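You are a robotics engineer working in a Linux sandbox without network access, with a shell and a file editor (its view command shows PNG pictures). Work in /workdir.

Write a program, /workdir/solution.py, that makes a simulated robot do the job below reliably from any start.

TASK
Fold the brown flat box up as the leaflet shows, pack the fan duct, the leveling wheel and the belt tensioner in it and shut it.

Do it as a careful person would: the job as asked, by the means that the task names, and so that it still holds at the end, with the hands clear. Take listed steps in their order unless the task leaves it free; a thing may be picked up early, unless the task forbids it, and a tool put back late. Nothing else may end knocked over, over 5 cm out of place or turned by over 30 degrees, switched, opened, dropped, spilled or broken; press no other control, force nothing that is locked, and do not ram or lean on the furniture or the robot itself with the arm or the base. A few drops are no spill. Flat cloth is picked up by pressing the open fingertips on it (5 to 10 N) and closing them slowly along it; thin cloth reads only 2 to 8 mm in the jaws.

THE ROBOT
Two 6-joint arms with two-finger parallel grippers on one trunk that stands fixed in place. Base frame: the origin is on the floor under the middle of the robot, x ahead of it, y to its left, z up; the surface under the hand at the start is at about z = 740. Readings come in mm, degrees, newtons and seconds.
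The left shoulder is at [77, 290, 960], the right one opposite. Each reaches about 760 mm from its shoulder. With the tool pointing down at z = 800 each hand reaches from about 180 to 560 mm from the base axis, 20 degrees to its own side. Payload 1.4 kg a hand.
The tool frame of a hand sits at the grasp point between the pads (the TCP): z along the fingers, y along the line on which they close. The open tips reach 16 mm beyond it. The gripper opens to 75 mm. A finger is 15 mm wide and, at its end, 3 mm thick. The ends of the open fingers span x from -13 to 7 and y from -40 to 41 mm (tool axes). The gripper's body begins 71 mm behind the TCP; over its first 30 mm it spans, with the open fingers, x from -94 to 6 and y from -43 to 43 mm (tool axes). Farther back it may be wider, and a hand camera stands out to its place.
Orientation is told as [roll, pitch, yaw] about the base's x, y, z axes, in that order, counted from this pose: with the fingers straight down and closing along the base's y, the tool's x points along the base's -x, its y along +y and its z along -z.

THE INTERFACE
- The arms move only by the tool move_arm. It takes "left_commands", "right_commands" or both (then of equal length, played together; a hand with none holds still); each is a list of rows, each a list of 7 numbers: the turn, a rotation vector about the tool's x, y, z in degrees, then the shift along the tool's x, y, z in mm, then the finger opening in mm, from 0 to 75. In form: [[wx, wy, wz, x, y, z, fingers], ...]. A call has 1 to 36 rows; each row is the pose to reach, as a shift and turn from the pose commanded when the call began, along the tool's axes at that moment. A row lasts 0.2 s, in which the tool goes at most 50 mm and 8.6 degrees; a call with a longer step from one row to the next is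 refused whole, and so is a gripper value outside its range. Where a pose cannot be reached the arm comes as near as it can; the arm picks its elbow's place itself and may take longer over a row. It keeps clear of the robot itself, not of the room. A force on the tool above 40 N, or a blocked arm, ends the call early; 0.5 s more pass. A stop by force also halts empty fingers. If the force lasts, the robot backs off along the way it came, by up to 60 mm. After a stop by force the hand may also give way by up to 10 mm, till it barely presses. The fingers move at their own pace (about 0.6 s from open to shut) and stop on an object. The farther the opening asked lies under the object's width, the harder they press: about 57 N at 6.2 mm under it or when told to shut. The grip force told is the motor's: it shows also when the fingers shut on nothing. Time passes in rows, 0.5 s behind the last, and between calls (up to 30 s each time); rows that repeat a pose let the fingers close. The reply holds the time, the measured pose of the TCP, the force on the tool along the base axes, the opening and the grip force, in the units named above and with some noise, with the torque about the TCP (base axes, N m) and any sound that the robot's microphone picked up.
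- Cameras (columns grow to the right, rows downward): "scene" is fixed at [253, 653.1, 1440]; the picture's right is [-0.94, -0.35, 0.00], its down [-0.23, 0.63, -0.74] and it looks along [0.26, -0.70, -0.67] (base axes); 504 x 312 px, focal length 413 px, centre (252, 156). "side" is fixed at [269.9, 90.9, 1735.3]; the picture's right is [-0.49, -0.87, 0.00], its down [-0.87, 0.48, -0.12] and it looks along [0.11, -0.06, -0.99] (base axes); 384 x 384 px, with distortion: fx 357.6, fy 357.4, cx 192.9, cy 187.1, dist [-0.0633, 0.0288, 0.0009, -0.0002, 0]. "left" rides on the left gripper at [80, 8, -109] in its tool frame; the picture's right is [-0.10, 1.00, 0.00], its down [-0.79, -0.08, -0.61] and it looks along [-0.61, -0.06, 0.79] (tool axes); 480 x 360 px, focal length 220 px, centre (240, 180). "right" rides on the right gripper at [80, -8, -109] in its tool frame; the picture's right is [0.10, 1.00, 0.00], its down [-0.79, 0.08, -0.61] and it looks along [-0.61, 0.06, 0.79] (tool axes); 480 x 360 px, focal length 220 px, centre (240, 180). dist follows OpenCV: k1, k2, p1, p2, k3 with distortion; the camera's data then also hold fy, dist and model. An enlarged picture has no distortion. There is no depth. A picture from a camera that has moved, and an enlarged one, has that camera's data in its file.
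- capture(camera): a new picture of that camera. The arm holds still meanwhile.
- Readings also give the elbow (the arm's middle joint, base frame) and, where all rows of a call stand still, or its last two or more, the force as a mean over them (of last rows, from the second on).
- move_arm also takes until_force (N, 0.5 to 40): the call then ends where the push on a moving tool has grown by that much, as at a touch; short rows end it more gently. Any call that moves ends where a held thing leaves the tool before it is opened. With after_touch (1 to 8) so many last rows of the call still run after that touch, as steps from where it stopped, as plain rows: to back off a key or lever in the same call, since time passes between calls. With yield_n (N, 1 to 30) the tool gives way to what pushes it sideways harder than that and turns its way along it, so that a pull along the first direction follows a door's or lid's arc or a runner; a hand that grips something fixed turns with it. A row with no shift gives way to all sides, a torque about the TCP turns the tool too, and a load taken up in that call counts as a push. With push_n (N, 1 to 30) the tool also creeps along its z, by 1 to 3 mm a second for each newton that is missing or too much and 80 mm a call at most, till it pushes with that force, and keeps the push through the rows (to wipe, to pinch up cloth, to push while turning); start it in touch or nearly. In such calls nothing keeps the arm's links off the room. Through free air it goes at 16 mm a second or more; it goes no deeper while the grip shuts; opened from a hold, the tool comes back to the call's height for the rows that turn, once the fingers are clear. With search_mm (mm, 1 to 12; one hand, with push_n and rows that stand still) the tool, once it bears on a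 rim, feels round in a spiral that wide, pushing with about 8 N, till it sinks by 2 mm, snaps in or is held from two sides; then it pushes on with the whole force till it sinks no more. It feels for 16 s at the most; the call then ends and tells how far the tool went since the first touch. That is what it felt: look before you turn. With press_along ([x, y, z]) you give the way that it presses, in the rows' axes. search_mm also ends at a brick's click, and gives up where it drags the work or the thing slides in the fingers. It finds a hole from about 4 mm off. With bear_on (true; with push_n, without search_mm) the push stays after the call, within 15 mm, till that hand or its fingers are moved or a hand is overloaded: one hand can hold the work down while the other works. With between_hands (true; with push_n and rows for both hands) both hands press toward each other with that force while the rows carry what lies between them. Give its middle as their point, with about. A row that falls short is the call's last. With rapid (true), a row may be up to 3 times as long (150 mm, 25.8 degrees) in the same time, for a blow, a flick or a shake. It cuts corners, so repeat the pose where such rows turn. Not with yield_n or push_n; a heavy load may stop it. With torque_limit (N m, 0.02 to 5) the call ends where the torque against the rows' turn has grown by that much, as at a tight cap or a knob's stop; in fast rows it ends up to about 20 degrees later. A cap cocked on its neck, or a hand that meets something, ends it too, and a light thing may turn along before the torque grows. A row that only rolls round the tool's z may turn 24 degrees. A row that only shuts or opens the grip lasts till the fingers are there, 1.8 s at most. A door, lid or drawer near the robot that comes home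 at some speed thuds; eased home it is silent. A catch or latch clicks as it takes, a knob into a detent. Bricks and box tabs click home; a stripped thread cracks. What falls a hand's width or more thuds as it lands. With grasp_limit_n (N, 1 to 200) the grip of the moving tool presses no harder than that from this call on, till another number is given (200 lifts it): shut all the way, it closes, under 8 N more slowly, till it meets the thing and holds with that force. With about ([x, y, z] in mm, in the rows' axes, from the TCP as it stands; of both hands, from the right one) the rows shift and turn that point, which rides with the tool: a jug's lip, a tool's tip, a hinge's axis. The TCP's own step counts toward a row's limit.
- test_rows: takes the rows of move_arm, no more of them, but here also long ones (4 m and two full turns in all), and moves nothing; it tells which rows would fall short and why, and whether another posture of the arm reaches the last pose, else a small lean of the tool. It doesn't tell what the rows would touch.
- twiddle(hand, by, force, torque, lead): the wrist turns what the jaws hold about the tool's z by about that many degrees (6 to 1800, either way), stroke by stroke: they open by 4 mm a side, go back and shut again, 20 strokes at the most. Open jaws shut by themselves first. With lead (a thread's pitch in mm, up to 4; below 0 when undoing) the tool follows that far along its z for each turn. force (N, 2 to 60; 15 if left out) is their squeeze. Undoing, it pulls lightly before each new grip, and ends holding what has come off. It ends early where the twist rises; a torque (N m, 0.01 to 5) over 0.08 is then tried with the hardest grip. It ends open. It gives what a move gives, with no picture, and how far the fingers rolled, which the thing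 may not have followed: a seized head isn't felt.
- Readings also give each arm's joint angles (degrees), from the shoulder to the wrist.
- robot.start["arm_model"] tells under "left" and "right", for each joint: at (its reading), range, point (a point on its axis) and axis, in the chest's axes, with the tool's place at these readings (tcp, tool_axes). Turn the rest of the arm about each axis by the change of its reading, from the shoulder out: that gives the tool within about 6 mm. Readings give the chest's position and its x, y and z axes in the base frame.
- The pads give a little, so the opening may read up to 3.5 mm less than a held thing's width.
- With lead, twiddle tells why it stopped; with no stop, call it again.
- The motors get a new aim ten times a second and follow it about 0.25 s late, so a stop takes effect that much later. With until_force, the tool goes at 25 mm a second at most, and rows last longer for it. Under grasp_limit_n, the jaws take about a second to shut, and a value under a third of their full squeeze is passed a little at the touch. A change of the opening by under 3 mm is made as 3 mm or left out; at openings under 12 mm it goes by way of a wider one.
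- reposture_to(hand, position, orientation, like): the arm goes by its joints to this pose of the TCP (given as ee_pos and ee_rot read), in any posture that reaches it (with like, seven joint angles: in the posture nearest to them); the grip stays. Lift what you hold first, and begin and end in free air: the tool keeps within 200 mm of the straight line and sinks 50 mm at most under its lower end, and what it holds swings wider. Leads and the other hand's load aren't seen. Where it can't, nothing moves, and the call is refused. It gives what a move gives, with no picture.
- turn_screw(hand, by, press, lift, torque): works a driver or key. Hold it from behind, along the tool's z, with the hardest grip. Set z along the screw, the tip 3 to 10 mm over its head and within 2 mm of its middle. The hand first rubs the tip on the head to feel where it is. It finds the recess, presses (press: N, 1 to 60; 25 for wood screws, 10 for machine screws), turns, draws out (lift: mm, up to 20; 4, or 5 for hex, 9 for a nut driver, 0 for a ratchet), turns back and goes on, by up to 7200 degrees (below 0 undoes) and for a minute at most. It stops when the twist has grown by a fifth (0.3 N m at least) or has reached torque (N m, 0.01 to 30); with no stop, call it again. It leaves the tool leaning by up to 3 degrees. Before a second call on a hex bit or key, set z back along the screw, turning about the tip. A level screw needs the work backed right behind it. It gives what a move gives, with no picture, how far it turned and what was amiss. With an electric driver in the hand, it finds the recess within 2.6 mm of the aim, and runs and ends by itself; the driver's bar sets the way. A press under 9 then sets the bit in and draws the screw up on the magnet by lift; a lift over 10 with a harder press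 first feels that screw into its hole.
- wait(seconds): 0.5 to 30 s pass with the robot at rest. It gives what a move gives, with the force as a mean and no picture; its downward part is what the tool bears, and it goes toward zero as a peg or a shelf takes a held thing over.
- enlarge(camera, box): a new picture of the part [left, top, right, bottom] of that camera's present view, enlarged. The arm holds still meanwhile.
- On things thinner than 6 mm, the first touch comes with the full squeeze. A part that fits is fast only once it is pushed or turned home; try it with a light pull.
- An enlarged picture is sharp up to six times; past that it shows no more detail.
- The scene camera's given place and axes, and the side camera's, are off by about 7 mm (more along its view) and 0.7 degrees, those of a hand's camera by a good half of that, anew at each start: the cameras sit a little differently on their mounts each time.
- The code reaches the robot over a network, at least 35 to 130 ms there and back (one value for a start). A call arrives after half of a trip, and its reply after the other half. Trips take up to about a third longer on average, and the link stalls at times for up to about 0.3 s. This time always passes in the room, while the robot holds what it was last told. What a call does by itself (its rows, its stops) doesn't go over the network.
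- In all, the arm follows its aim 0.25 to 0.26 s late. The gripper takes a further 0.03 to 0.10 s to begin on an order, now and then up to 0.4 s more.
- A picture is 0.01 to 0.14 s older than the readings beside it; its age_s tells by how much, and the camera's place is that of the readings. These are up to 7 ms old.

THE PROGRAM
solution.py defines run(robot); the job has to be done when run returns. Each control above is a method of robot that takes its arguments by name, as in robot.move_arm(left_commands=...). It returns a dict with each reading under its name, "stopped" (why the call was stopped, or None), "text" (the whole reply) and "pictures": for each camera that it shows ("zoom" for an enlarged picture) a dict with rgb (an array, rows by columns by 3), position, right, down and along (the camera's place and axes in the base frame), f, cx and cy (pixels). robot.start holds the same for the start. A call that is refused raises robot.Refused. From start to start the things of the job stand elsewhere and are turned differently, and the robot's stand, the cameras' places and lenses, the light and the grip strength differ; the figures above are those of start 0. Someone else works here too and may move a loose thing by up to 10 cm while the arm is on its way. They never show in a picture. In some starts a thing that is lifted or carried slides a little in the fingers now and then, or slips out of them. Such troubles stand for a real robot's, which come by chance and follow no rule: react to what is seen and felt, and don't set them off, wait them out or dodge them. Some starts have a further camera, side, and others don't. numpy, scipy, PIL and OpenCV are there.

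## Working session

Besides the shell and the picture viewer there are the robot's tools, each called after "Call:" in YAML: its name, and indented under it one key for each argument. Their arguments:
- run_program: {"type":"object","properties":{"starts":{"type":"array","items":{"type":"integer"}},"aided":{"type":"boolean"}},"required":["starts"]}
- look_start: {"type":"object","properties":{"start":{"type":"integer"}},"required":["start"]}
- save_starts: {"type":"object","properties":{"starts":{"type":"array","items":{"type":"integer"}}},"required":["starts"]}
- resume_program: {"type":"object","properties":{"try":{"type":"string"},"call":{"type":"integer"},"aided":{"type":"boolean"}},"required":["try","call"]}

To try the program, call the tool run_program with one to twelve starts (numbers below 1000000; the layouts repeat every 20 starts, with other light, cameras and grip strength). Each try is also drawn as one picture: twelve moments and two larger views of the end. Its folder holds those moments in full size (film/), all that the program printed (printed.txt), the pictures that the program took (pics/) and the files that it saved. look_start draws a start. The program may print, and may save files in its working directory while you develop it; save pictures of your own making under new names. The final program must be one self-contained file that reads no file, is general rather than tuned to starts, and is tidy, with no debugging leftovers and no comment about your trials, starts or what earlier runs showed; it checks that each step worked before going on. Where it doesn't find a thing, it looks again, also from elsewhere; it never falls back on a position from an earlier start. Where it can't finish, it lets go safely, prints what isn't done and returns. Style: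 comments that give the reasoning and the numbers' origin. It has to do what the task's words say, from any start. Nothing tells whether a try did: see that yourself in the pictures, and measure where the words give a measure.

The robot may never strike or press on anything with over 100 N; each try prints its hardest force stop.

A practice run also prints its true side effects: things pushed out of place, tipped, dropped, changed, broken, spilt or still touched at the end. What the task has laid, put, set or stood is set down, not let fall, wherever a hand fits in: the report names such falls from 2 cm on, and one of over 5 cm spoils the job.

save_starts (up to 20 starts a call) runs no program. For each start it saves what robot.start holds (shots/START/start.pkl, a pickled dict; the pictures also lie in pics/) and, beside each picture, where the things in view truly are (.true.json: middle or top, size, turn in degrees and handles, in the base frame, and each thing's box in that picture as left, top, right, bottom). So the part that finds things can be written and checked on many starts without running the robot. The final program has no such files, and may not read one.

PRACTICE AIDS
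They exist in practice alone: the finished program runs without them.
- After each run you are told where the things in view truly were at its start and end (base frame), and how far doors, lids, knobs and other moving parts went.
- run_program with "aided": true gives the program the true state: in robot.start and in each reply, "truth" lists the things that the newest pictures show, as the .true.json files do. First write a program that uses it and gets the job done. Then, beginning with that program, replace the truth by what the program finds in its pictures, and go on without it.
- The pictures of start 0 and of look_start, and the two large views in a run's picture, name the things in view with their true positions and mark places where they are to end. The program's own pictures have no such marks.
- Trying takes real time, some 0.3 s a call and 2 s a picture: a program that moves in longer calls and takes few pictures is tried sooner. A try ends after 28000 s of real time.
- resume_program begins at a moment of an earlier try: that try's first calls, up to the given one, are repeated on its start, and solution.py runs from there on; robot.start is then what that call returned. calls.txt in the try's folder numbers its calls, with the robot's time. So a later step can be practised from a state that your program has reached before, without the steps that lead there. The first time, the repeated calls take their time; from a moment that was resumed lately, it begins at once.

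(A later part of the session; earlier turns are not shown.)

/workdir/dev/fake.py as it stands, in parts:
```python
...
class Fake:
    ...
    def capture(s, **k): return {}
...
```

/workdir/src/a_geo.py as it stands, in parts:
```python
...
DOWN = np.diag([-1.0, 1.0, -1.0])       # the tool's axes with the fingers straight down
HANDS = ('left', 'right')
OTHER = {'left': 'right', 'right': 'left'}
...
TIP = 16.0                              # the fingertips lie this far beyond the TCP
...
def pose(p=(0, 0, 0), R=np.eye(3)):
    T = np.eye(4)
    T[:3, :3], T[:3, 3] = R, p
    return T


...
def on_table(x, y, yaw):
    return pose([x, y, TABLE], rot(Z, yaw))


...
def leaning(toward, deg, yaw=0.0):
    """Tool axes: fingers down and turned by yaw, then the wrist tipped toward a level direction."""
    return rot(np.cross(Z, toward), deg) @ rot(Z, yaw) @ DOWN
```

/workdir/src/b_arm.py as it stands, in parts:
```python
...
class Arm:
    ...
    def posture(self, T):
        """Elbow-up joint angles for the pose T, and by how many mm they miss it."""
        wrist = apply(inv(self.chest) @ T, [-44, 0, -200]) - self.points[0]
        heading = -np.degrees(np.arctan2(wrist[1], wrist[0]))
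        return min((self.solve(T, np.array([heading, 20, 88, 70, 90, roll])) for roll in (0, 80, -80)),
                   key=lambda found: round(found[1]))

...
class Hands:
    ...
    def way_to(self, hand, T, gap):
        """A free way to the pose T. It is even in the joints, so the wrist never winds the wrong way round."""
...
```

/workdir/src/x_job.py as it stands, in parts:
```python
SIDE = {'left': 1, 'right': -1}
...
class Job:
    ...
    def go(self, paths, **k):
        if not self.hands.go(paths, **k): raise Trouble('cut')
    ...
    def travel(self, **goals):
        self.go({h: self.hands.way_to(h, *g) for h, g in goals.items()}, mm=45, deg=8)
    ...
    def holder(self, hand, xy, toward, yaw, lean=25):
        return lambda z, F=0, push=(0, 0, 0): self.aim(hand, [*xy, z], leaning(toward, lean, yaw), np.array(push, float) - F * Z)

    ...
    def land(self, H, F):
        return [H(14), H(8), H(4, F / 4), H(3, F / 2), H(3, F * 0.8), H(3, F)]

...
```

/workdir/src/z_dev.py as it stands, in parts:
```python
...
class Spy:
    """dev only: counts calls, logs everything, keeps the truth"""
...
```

```bash
cd /workdir; cat dev/plan.py; cat dev/fake.py dev/d2.py dev/lib0.py; ls runs/024_start0 runs/024_start0/pics | head -80; cat shots/0/pics/*left*.true.json | head -c 3000
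```

```text
import pickle, itertools
for f in ('a_geo','b_arm','c_box'): exec(open('/workdir/src/%s.py'%f).read())
np.set_printoptions(precision=1, suppress=True, linewidth=200)
st=pickle.load(open('/workdir/shots/0/start.pkl','rb'))
ARM={h:Arm(st,h) for h in HANDS}
def grid(name,step=5):
    o=np.array(PANELS[name][3],np.float32)
    lo,hi=o.min(0),o.max(0)
    g=np.array([(x,y) for x in np.arange(lo[0],hi[0],step) for y in np.arange(lo[1],hi[1],step) if cv2.pointPolygonTest(o,(float(x),float(y)),False)>=0])
    e=np.vstack([a+(b-a)*np.linspace(0,1,int(np.linalg.norm(b-a)/3)+2)[:,None] for a,b in zip(o,np.roll(o,1,0))])
    g=np.vstack([g,e]); return np.c_[g,np.full(len(g),1.5)]
GRID={n:grid(n) for n in PANELS}
def inside(p,gap,m=0):
    x,y,d=p[:,0],np.abs(p[:,1]),16-p[:,2]
    t=np.interp(d,[0,30,70],[2.3,7.5,25])
    fin=(d>-m)&(d<87)&(x<7+m)&(x>np.maximum(-98,-5-1.3*d)-m*1.4)&(y>gap/2-m)&(y<gap/2+t+m)
    body=(d>85-m)&(d<150)&(x>-94-m)&(x<6+m)&(y<44+m)
    wr=(d>=150)&(d<290)&(np.hypot(x+44,y)<42+m)
    cam=(d>105-m)&(d<145+m)&(x>0)&(x<100+m)&(y<np.where(x>55,28,14)+m)
    return fin|body|wr|cam
def hull(gap):
    g=np.stack(np.meshgrid(np.arange(-100,105,8.),np.arange(-64,65,8.),16-np.arange(0,290,8.)),-1).reshape(-1,3)
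    g=g[inside(g,gap,2)&~inside(g,gap,-10)]
    return np.vstack([g,[[x,s*(gap/2+1),16] for x in(-5,7) for s in (1,-1)]])
HULL={g:hull(g) for g in (0,40,75)}
SLABM=18
def slab(P):
    d=np.maximum(np.abs(P-[45,0,830])-[123,400,30],0); return np.linalg.norm(d,axis=1).min()
def box_slab(box,ang):
    M=folded(ang); return min(slab(apply(box@M[n],GRID[n][-60:])) for n in ('lid','lid flap','left lid wing','right lid wing'))
def hits(T,gap,box,ang,skip=(),m=3):
    M=folded(ang); Ti=inv(T)@box
    out=[n for n in PANELS if n not in skip and inside(apply(Ti@M[n],GRID[n]),gap,m).any()]
    P=apply(T,HULL[min(HULL,key=lambda g:abs(g-gap))][:-4])
    if P[:,2].min()<742 : out.append('table')
    if slab(P)<SLABM: out.append('slab')
    if np.hypot(P[:,0]+43,P[:,1]).min()<45: out.append('mast')
    for y in (300,-300):
        if ((np.hypot(P[:,0]-60,P[:,1]-y)<85)&(P[:,2]<1010)).any(): out.append('base')
    return out
def links(hand,q):
    a=ARM[hand]; T=a.chest; pts=[]
    for point,axis,angle in zip(a.points,a.axes,q-a.zero):
        pts.append(apply(T,point)); R=turn(axis*angle); T=T@pose(point-R@point,R)
    return np.array(pts)
def cloud(hand,T,q,gap):
    L=links(hand,q); s=np.linspace(0,1,10)[:,None]
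    arm=np.vstack([L[1]+(L[2]-L[1])*s,L[2]+(L[3]-L[2])*s])
    return apply(T,HULL[min(HULL,key=lambda g:abs(g-gap))][::3]),arm
from scipy.spatial.distance import cdist
def apart(A,B):
    return min(cdist(A[0],B[0]).min(),cdist(A[0],B[1]).min()-38,cdist(A[1],B[0]).min()-38,cdist(A[1],B[1]).min()-76)
def ik(hand,T,q=None):
    a=ARM[hand]
    if q is None:
        w=apply(T,[-44,0,-200]); s=1 if hand=='left' else -1
        j1=-np.degrees(np.arctan2(w[1]-s*300,w[0]-60)); best=None
        for j7 in (0,80,-80):
            q0=np.array([j1,20,88,70,90,j7]); r=a.solve(T,q0)
            if best is None or r[1]<best[1]: best=r
            if r[1]<0.3: break
        q,e=best
    else: q,e=a.solve(T,q)
    marg=np.minimum(q-a.range[:,0],a.range[:,1]-q)
    L=links(hand,q); reach=np.linalg.norm(L[3]-L[1])
    return q,e,marg.min(),reach
exec(open('/workdir/dev/plan.py').read())
class Fake:
    """kinematic stand-in: plays rows, reports reach and clearances"""
    Refused = RuntimeError
    def __init__(s, start, last=None):
        s.start = start; s.state = dict(last or start); s.job = None; s.n = 0; s.verbose = True; s.skip = (); s.worst = 999; s.t = 0; s.notes = []
        s.q = {h: np.array(s.state[h + '_joint angles'])[JOINTS] for h in HANDS}
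        s.T = {h: pose(s.state[h + '_ee_pos'], (lambda r: rot(Z, r[2]) @ rot(Y, r[1]) @ rot(X, r[0]) @ DOWN)(s.state[h + '_ee_rot'])) for h in HANDS}
        s.g = {h: s.state[h + '_finger_gap'] for h in HANDS}
    def move_arm(s, left_commands=None, right_commands=None, **k):
        import traceback
        s.n += 1; cmd = {h: c for h, c in zip(HANDS, (left_commands, right_commands)) if c}
        T0 = dict(s.T); dmin = 999; bad = set(); mm = 99; rr = 0; r0 = 999; n = len(next(iter(cmd.values()))); s.t += 0.2 * n + 0.6
        for i in range(n):
            for h, c in cmd.items():
                T = T0[h] @ pose(c[i][3:6], turn(c[i][:3])); st = inv(s.T[h]) @ T
                if np.linalg.norm(st[:3, 3]) > 50.01 or np.linalg.norm(turn_of(st[:3, :3])) > 8.6: bad.add('STEP')
                s.T[h], s.g[h] = T, c[i][6]
                s.q[h], e, m, reach = ik(h, T, s.q[h]); mm = min(mm, m); rr = max(rr, reach); r0 = min(r0, reach)
                if e > 1.5: bad.add('%s IK' % h)
            if i % 2 and i < n - 1: continue
            for h in cmd:
                if s.job is not None and s.job.box is not None:
                    bad |= {h[0] + ':' + x for x in hits(s.T[h], s.g[h], s.job.box, s.job.angles, m=0)}
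            dmin = min(dmin, apart(*[cloud(h, s.T[h], s.q[h], s.g[h]) for h in HANDS]))
        fr = [f for f in traceback.extract_stack() if f.name not in ('go', 'move_arm', 'call', '<module>', 'steer', '<lambda>')]
        where = ' '.join('%s:%d' % (f.name, f.lineno) for f in fr[-2:])
        line = '  %3d %-34s rows %2d apart %3.0f margin %2.0f reach %3.0f-%3.0f %s' % (s.n, where, n, dmin, mm, r0, rr, ' '.join(sorted(x.replace(' ', '_') for x in bad)))
        s.notes.append((where, dmin, mm, rr, bad, line))
        if s.verbose: print(line)
        return s.reply()
    def reply(s):
        r = dict(s.state); r['stopped'] = None
        for h in HANDS:
            e = Rotation.from_matrix(s.T[h][:3, :3] @ DOWN.T).as_euler('xyz', degrees=True)
            r.update({h + '_ee_pos': s.T[h][:3, 3], h + '_ee_rot': e, h + '_finger_gap': s.g[h], h + '_joint angles': np.insert(s.q[h], 2, 0), h + '_force': np.zeros(3)})
        r['time_s'] = s.t
        return r
    def wait(s, seconds): s.t += seconds; return s.reply()
    def capture(s, **k): return {}
    enlarge = capture
    def short(s): return ''
exec(open('/workdir/dev/fake.py').read())
exec(compile(open('/workdir/src/x_job.py').read(),'x','exec'))
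ck=pickle.load(open('/workdir/runs/036_start0/ck_shut.pkl','rb'))
f=Fake(st,ck['last']); f.box=ck['box']; j=Job(f); f.job=j; j.hands.last=ck['last']; j.hands.command=dict(f.T); j.hands.gap=dict(f.g); j.angles=dict(ck['job']['angles'])
j.look=lambda *a:None; j.rep=lambda *a:None
Arm.pushing=lambda s,T,F,q:T
j.angles["lid flap"]=65; j.shut()
import numpy as np, pickle, time
import cv2
from scipy.spatial.transform import Rotation as Rot
np.set_printoptions(precision=1, suppress=True, linewidth=160)
DOWN = np.diag([-1.0, 1.0, -1.0])
def rot(axis, deg):
    a = np.asarray(axis, float)
    return cv2.Rodrigues(a / np.linalg.norm(a) * np.radians(deg))[0]
def rvec(R): return np.degrees(Rot.from_matrix(R).as_rotvec())
def rmat(v): return cv2.Rodrigues(np.radians(np.asarray(v, float)))[0]
X, Y, Z = np.eye(3)
def rpy(r, p, y): return rot(Z, y) @ rot(Y, p) @ rot(X, r) @ DOWN
def to_rpy(R): return Rot.from_matrix(R @ DOWN).as_euler('xyz', degrees=True)
def pose(p, R=np.eye(3)):
    T = np.eye(4); T[:3, :3] = R; T[:3, 3] = p; return T
def inv(T): return pose(-T[:3, :3].T @ T[:3, 3], T[:3, :3].T)
def app(T, p): return np.asarray(p, float) @ T[:3, :3].T + T[:3, 3]
def blend(A, B, s):
    return pose(A[:3, 3] + s * (B[:3, 3] - A[:3, 3]), A[:3, :3] @ rmat(s * rvec(A[:3, :3].T @ B[:3, :3])))
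def unit(v): v = np.asarray(v, float); return v / np.linalg.norm(v)
def frame(z, x):
    z = unit(z); x = unit(np.asarray(x, float) - z * np.dot(x, z))
    return np.column_stack([x, np.cross(z, x), z])
J = [0, 1, 3, 4, 5, 6]
class Kin:
    def __init__(s, start, hand):
        m = start['arm_model'][hand]
        s.chest = pose(start['chest position'], np.array(start['chest axes']).T)
        s.at = np.array(m['at'])[J]; s.rng = np.array(m['range'])[J]
        s.pt = np.array(m['point'])[J]; s.ax = np.array([unit(m['axis'][j]) for j in J])
        ta = np.array(m['tool_axes'])
        s.tool = pose(m['tcp'], frame(ta[2], ta[0]))
    def chain(s, q):
        T = s.chest; P = []; A = []
        for k in range(6):
            P.append(app(T, s.pt[k])); A.append(T[:3, :3] @ s.ax[k])
            R = cv2.Rodrigues(s.ax[k] * np.radians(q[k] - s.at[k]))[0]
            T = T @ pose(s.pt[k] - R @ s.pt[k], R)
        return T @ s.tool, np.array(P), np.array(A)
    def fk(s, q): return s.chain(q)[0]
    def jac(s, q):
        T, P, A = s.chain(q)
        return T, np.vstack([np.cross(A, T[:3, 3] - P).T, A.T])
    def ik(s, T, q=None, it=60):
        q = np.array(s.at if q is None else q, float)
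        W = np.array([1, 1, 1, 200, 200, 200.])
        for _ in range(it):
            F, Jm = s.jac(q)
            e = np.r_[T[:3, 3] - F[:3, 3], np.radians(rvec(T[:3, :3] @ F[:3, :3].T))] * W
            if np.linalg.norm(e) < 0.02: break
            Jm = Jm * W[:, None]
            d = np.degrees(np.linalg.solve(Jm.T @ Jm + 25 * np.eye(6), Jm.T @ e))
            d *= min(1, 20 / np.abs(d).max())
            q = np.clip(q + d, s.rng[:, 0], s.rng[:, 1])
        return q, np.linalg.norm(e)
    def margin(s, q): return np.minimum(q - s.rng[:, 0], s.rng[:, 1] - q).min()
STIFF = np.array([75, 75, 75, 13, 12, 12.])
def pressing(K, T, F, q0=None):
    q, e = K.ik(T, q0)
    if e > 1: print('  unreachable', T[:3, 3], e, q)
    Jm = K.jac(q)[1]
    return K.fk(q + np.degrees(Jm[:3].T @ np.asarray(F, float) / 1000 / STIFF))
def project(cam, P):
    D = np.asarray(P, float) - cam['position']
    d = D @ cam['along']; dd = np.maximum(d, 1e-3)
    x = D @ cam['right'] / dd; y = D @ cam['down'] / dd
    if 'dist' in cam:
        k1, k2, p1, p2, k3 = cam['dist']; r2 = np.minimum(x * x + y * y, 1.5)
        g = 1 + r2 * (k1 + r2 * (k2 + r2 * k3))
        x, y = x * g + 2 * p1 * x * y + p2 * (r2 + 2 * x * x), y * g + p1 * (r2 + 2 * y * y) + 2 * p2 * x * y
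    return np.stack([cam['cx'] - .5 + cam['f'] * x, cam['cy'] - .5 + cam.get('fy', cam['f']) * y], -1), d
runs/024_start0:
calls.txt
ck_earsB.pkl
ck_earsF.pkl
ck_flift.pkl
ck_fover.pkl
ck_sideL.pkl
ck_sideR.pkl
ck_turn.pkl
film
film.png
log.pkl
pics
printed.txt
solution.py

runs/024_start0/pics:
031_zoom.json
031_zoom.png
044_left.json
044_left.png
045_right.json
045_right.png
046_zoom.json
046_zoom.png
059_left.json
059_left.png
060_right.json
060_right.png
061_zoom.json
061_zoom.png
068_left.json
068_left.png
069_right.json
069_right.png
070_zoom.json
070_zoom.png
080_left.json
080_left.png
081_zoom.json
081_zoom.png
090_left.json
090_left.png
091_zoom.json
091_zoom.png
095_left.json
095_left.png
096_right.json
096_right.png
097_zoom.json
097_zoom.png
107_right.json
107_right.png
108_zoom.json
108_zoom.png
118_right.json
118_right.png
119_zoom.json
119_zoom.png
122_left.json
122_left.png
123_right.json
123_right.png
124_zoom.json
124_zoom.png
136_left.json
136_left.png
137_right.json
137_right.png
138_zoom.json
138_zoom.png
153_right.json
153_right.png
154_zoom.json
154_zoom.png
158_left.json
158_left.png
159_right.json
159_right.png
160_zoom.json
{"time_s": 0.0, "things": [{"name": "brown flat box", "centre": [347.0, 92.0, 741.0], "size": [163.0, 133.0, 3.0], "yaw": -83.0, "tilt": 0, "foot_top_z": [740.0, 743.0], "box": [135, 57, 268, 165]}, {"name": "fan duct", "centre": [334.0, -163.0, 753.0], "size": [48.0, 44.0, 19.0], "yaw": -74.0, "tilt": 0, "foot_top_z": [744.0, 763.0], "box": [0, 104, 54, 144]}, {"name": "brown flat box inside", "top": [349.0, 92.0, 743.0], "size": [136.0, 96.0], "yaw": -83.0}, {"name": "leveling wheel", "centre": [412.0, -148.0, 753.0], "size": [46.0, 46.0, 18.0], "yaw": -80.0, "tilt": 0, "foot_top_z": [744.0, 762.0], "box": [49, 156, 87, 185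]}, {"name": "belt tensioner", "centre": [491.0, -134.0, 753.0], "size": [56.0, 28.0, 18.0], "yaw": -88.0, "tilt": 0, "foot_top_z": [744.0, 762.0], "box": [78, 196, 117, 215]}, {"name": "spares tray", "centre": [412.0, -148.0, 744.0], "size": [130.0, 260.0, 9.0], "yaw": -80.0, "tilt": 0, "foot_top_z": [740.0, 749.0], "box": [0, 77, 133, 227]}, {"name": "brown flat box left side", "centre": [335.0, 195.0, 741.0], "moves": "turns", "axis": [0.99, 0.12, 0.0], "pivot": [337.0, 173.0, 741.0], "now": 0.0, "shut_open": [90.0, 0.0], "box": [255, 52, 294, 148]}, {"name": "brown flat box front wall", "centre": [260.0, 82.0, 741.0], "moves": "turns", "axis": [-0.12, 0.99, 0.0], "pivot": [281.0, 84.0, 741.0], "now": -0.0, "shut_open": [90.0, 0.0], "box": [118, 15, 255, 84]}, {"name": "brown flat box left front ear", "centre": [245.0, 184.0, 741.0], "handles": [[226.0, 172.0, 741.0]], "moves": "turns", "axis": [-0.12, 0.99, 0.0], "pivot": [272.0, 188.0, 741.0], "now": -0.0, "shut_open": [90.0, 0.0], "box": [250, 0, 287, 60]}, {"name": "brown flat box wall top", "centre": [235.0, 79.0, 741.0], "moves": "turns", "axis": [-0.12, 0.99, 0.0], "pivot": [238.0, 79.0, 741.0], "now": -0.0, "shut_open": [90.0, 0.0], "box": [119, 10, 246, 47]}, {"name": "brown flat box inner wall", "centre": [211.0, 76.0, 741.0], "handles": [[198.0, 74.0, 741.0]], "moves": "turns", "axis": [-0.12, 0.99, 0.0], "pivot": [232.0, 78.0, 741.0], "now": 0.0, "shut_open": [90.0, 0.0], "box": [104, 0, 245, 40]}, {"name": "brown flat box left back ear", "centre": [422.0, 205.0, 741.0], "handles": [[441.0, 198.0, 741.0]], "moves": "turns", "axis": [0.12, -0.99, 0.0], "pivot": [398.0, 203.0, 741.0], "now": 0.0, "shut_open": [90.0, 0.0], "box": [269, 143, 293, 173]}, {"name": "brown flat box back wall", "centre": [435.0, 103.0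, 741.0], "moves": "turns", "axis": [0.12, -0.99, 0.0], "pivot": [413.0, 100.0, 741.0], "now": -0.0, "shut_open": [90.0, 0.0], "box": [178, 150, 270, 186]}, {"name": "brown flat box right side", "centre": [360.0, -10.0, 741.0], "moves": "turns", "axis": [-0.99, -0.12, 0.0], "pivot": [357.0, 11.0, 741.0], "now": 0.0, "shut_open": [90.0, 0.0], "box": [107, 86, 168, 169]}, {"name": "brown flat box right front ear", "centre": [270.0, -21.0, 741.0], "handles": [[249.0, -19.0, 741.0]], "moves": "turns", "axis": [-0.12, 0.99, 0.0], "pivot": [297.0, -18.0, 741.0], 
```

View /workdir/v/all_left.png

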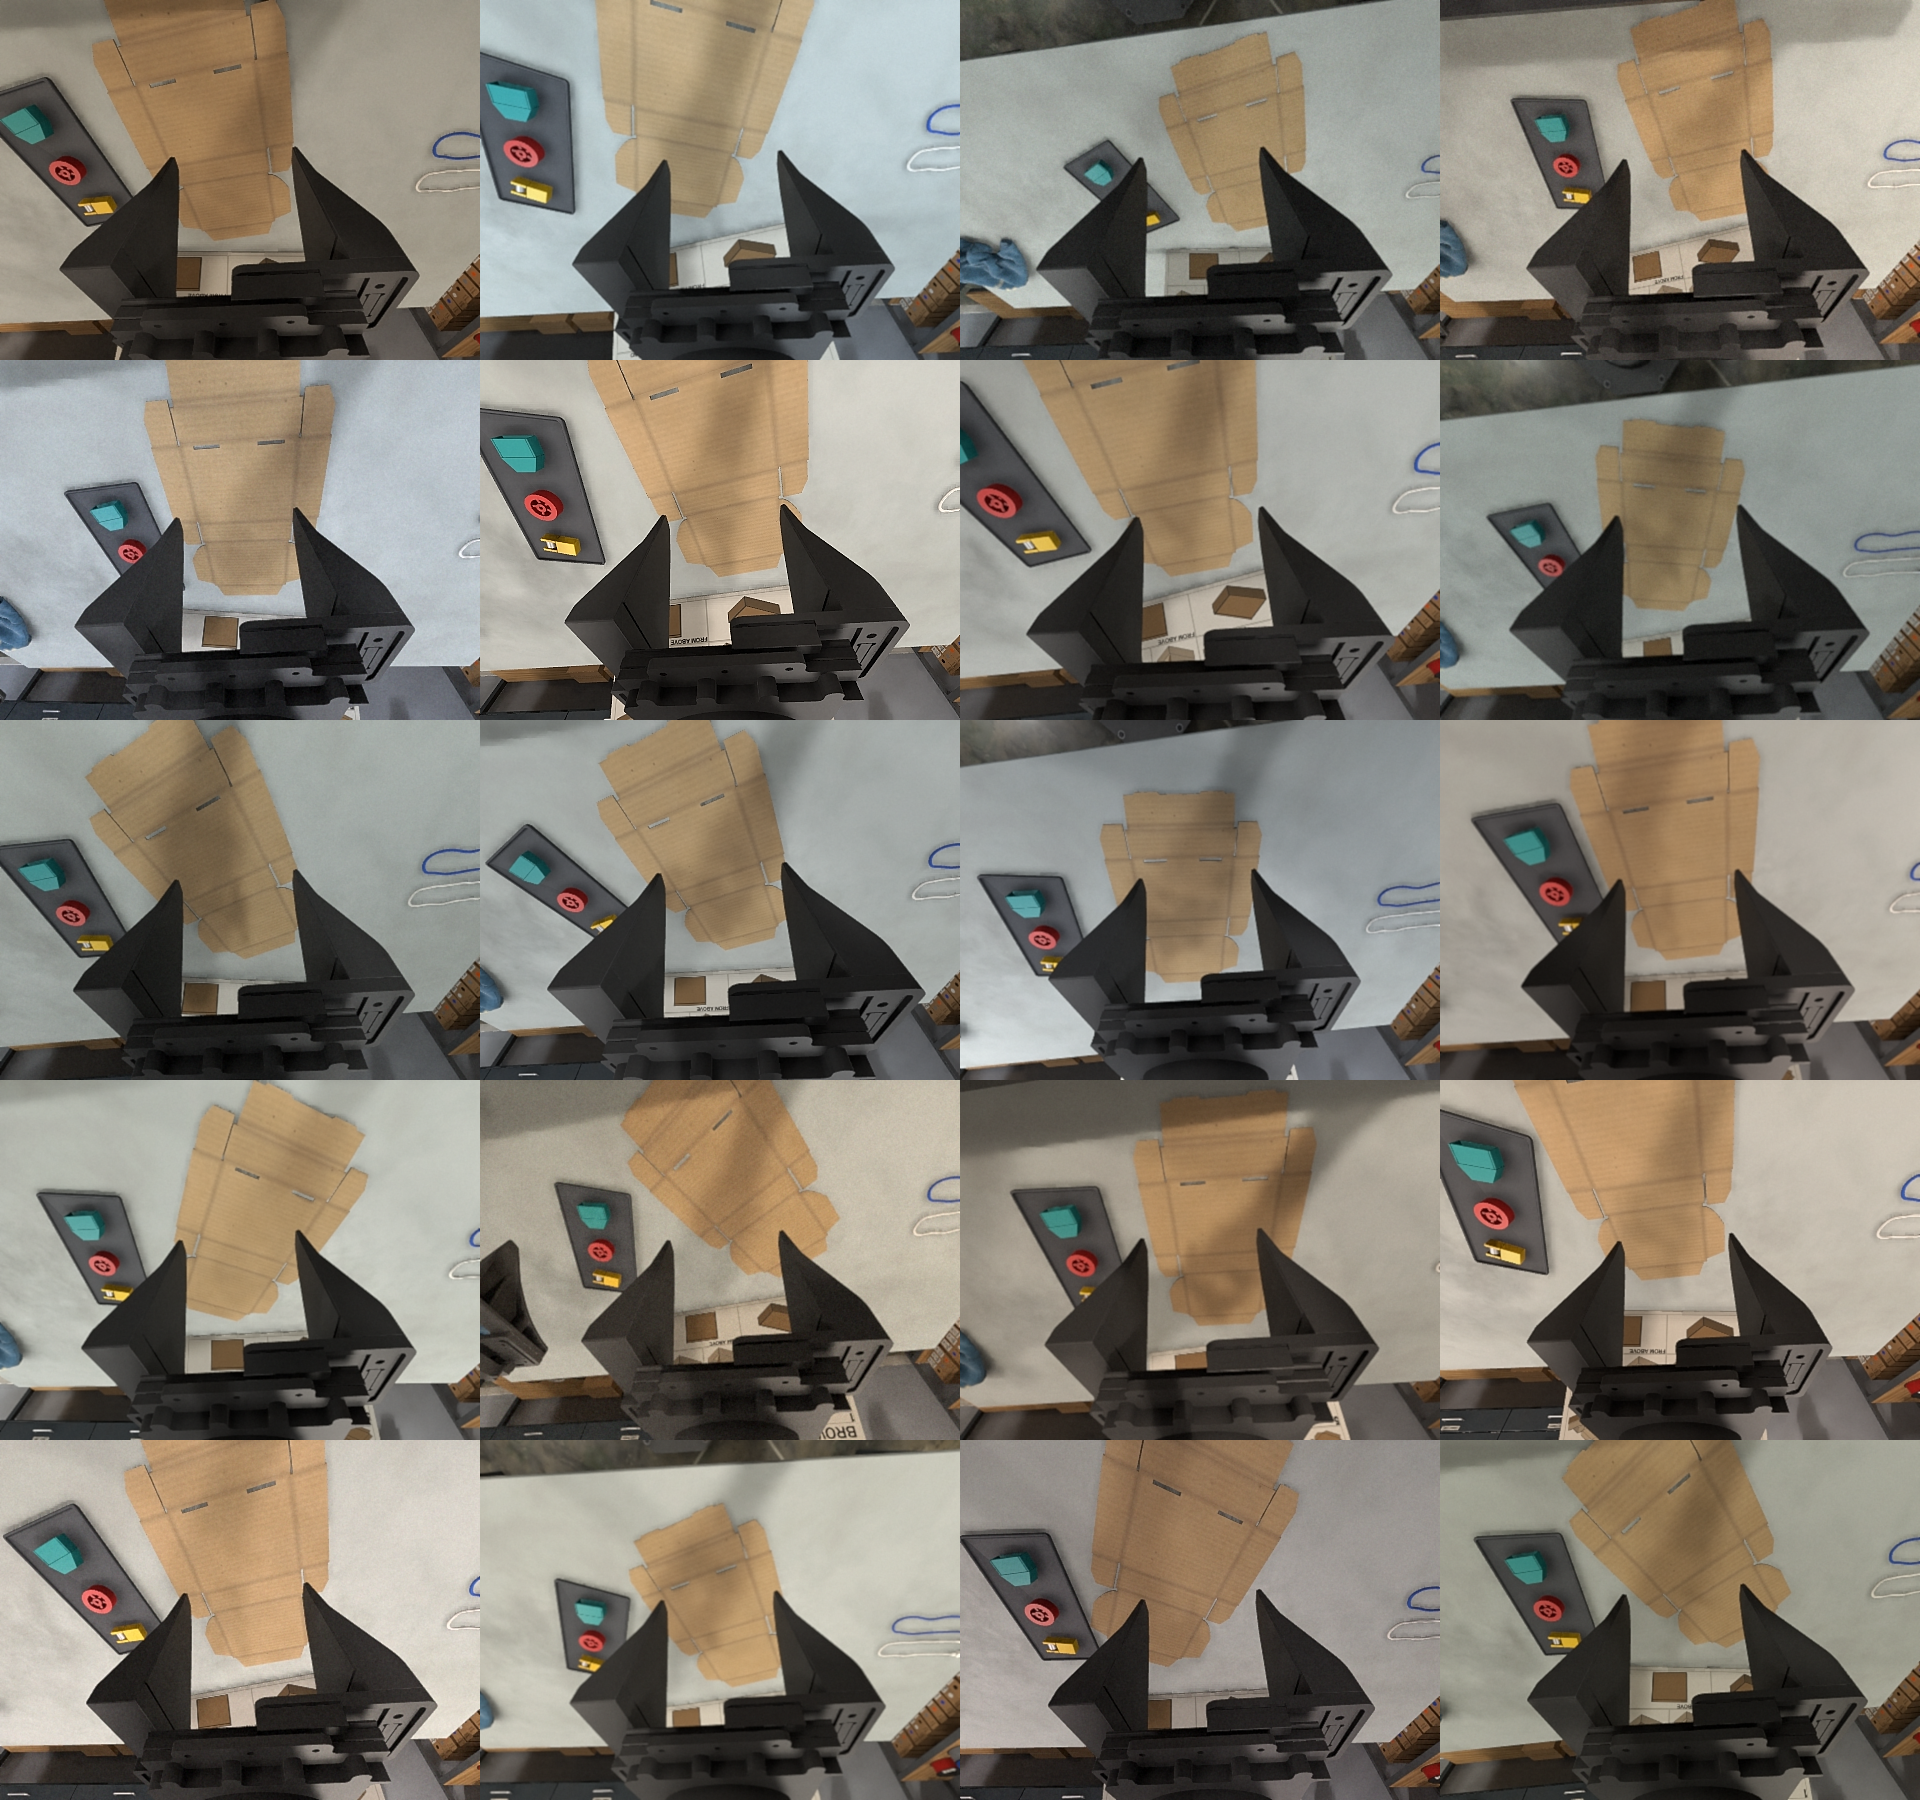

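```bash
cd /workdir; cat > dev/cal1.py <<'EOF'
def run(robot):
    spy = Spy(robot); j = Job(spy); H = j.hands
    try:
        for hand in HANDS:
            s = SIDE[hand]
            j.travel(**{OTHER[hand]: (pose([330, -s * 380, 980], DOWN), 75.0)})
            base = on_table(j.box[0, 3], j.box[1, 3], 0)
            for i, (tip, R, gap) in enumerate([
                ([0, 0, 150], DOWN, 75), ([20, 0, 70], DOWN, 0), ([0, s * 90, 70], leaning(s * Y, 30), 50), ([0, 0, 80], leaning(-X, 25, -90), 0),
                ([0, 0, 80], leaning(X, 15, -120 if s > 0 else -40), 40), ([-20, 0, 80], leaning(-X, 30, -179 if s > 0 else 130), 75), ([0, 0, 90], leaning(s * Y, 20, 40 if s > 0 else 90), 20), ([0, 0, 150], DOWN, 75), ([0, 0, 40], leaning(s * Y, 25), 0)]):
                T = base @ pose(np.array(tip, float) - R[:, 2] * TIP, R)
                q, miss = H.arm[hand].posture(T)
                if miss > 1: print(hand, i, 'skip'); continue
                if not H.go({hand: H.way_to(hand, T, gap)}, mm=45, deg=8): print('cut', i)
                spy.capture(camera=hand)
            j.box = base
            G = j.holder(hand, [0, 0], s * Y, 0)
            H.go({hand: j.land(G, 24)}); spy.capture(camera=hand)
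            H.go({hand: [G(8), G(40)]}); spy.capture(camera=hand)
            H.go({hand: [G(120)]}); j.box = spy.box
    except Trouble as e: print('trouble', e)
    finally: pickle.dump(dict(start=spy.start, log=spy.log), open('log.pkl', 'wb'))
    print('t', H.last['time_s'])
EOF
cd src; cat a_geo.py b_arm.py c_box.py z_dev.py x_job.py ../dev/cal1.py > ../solution.py; python3 -m py_compile ../solution.py
```

```text
(no output)
```

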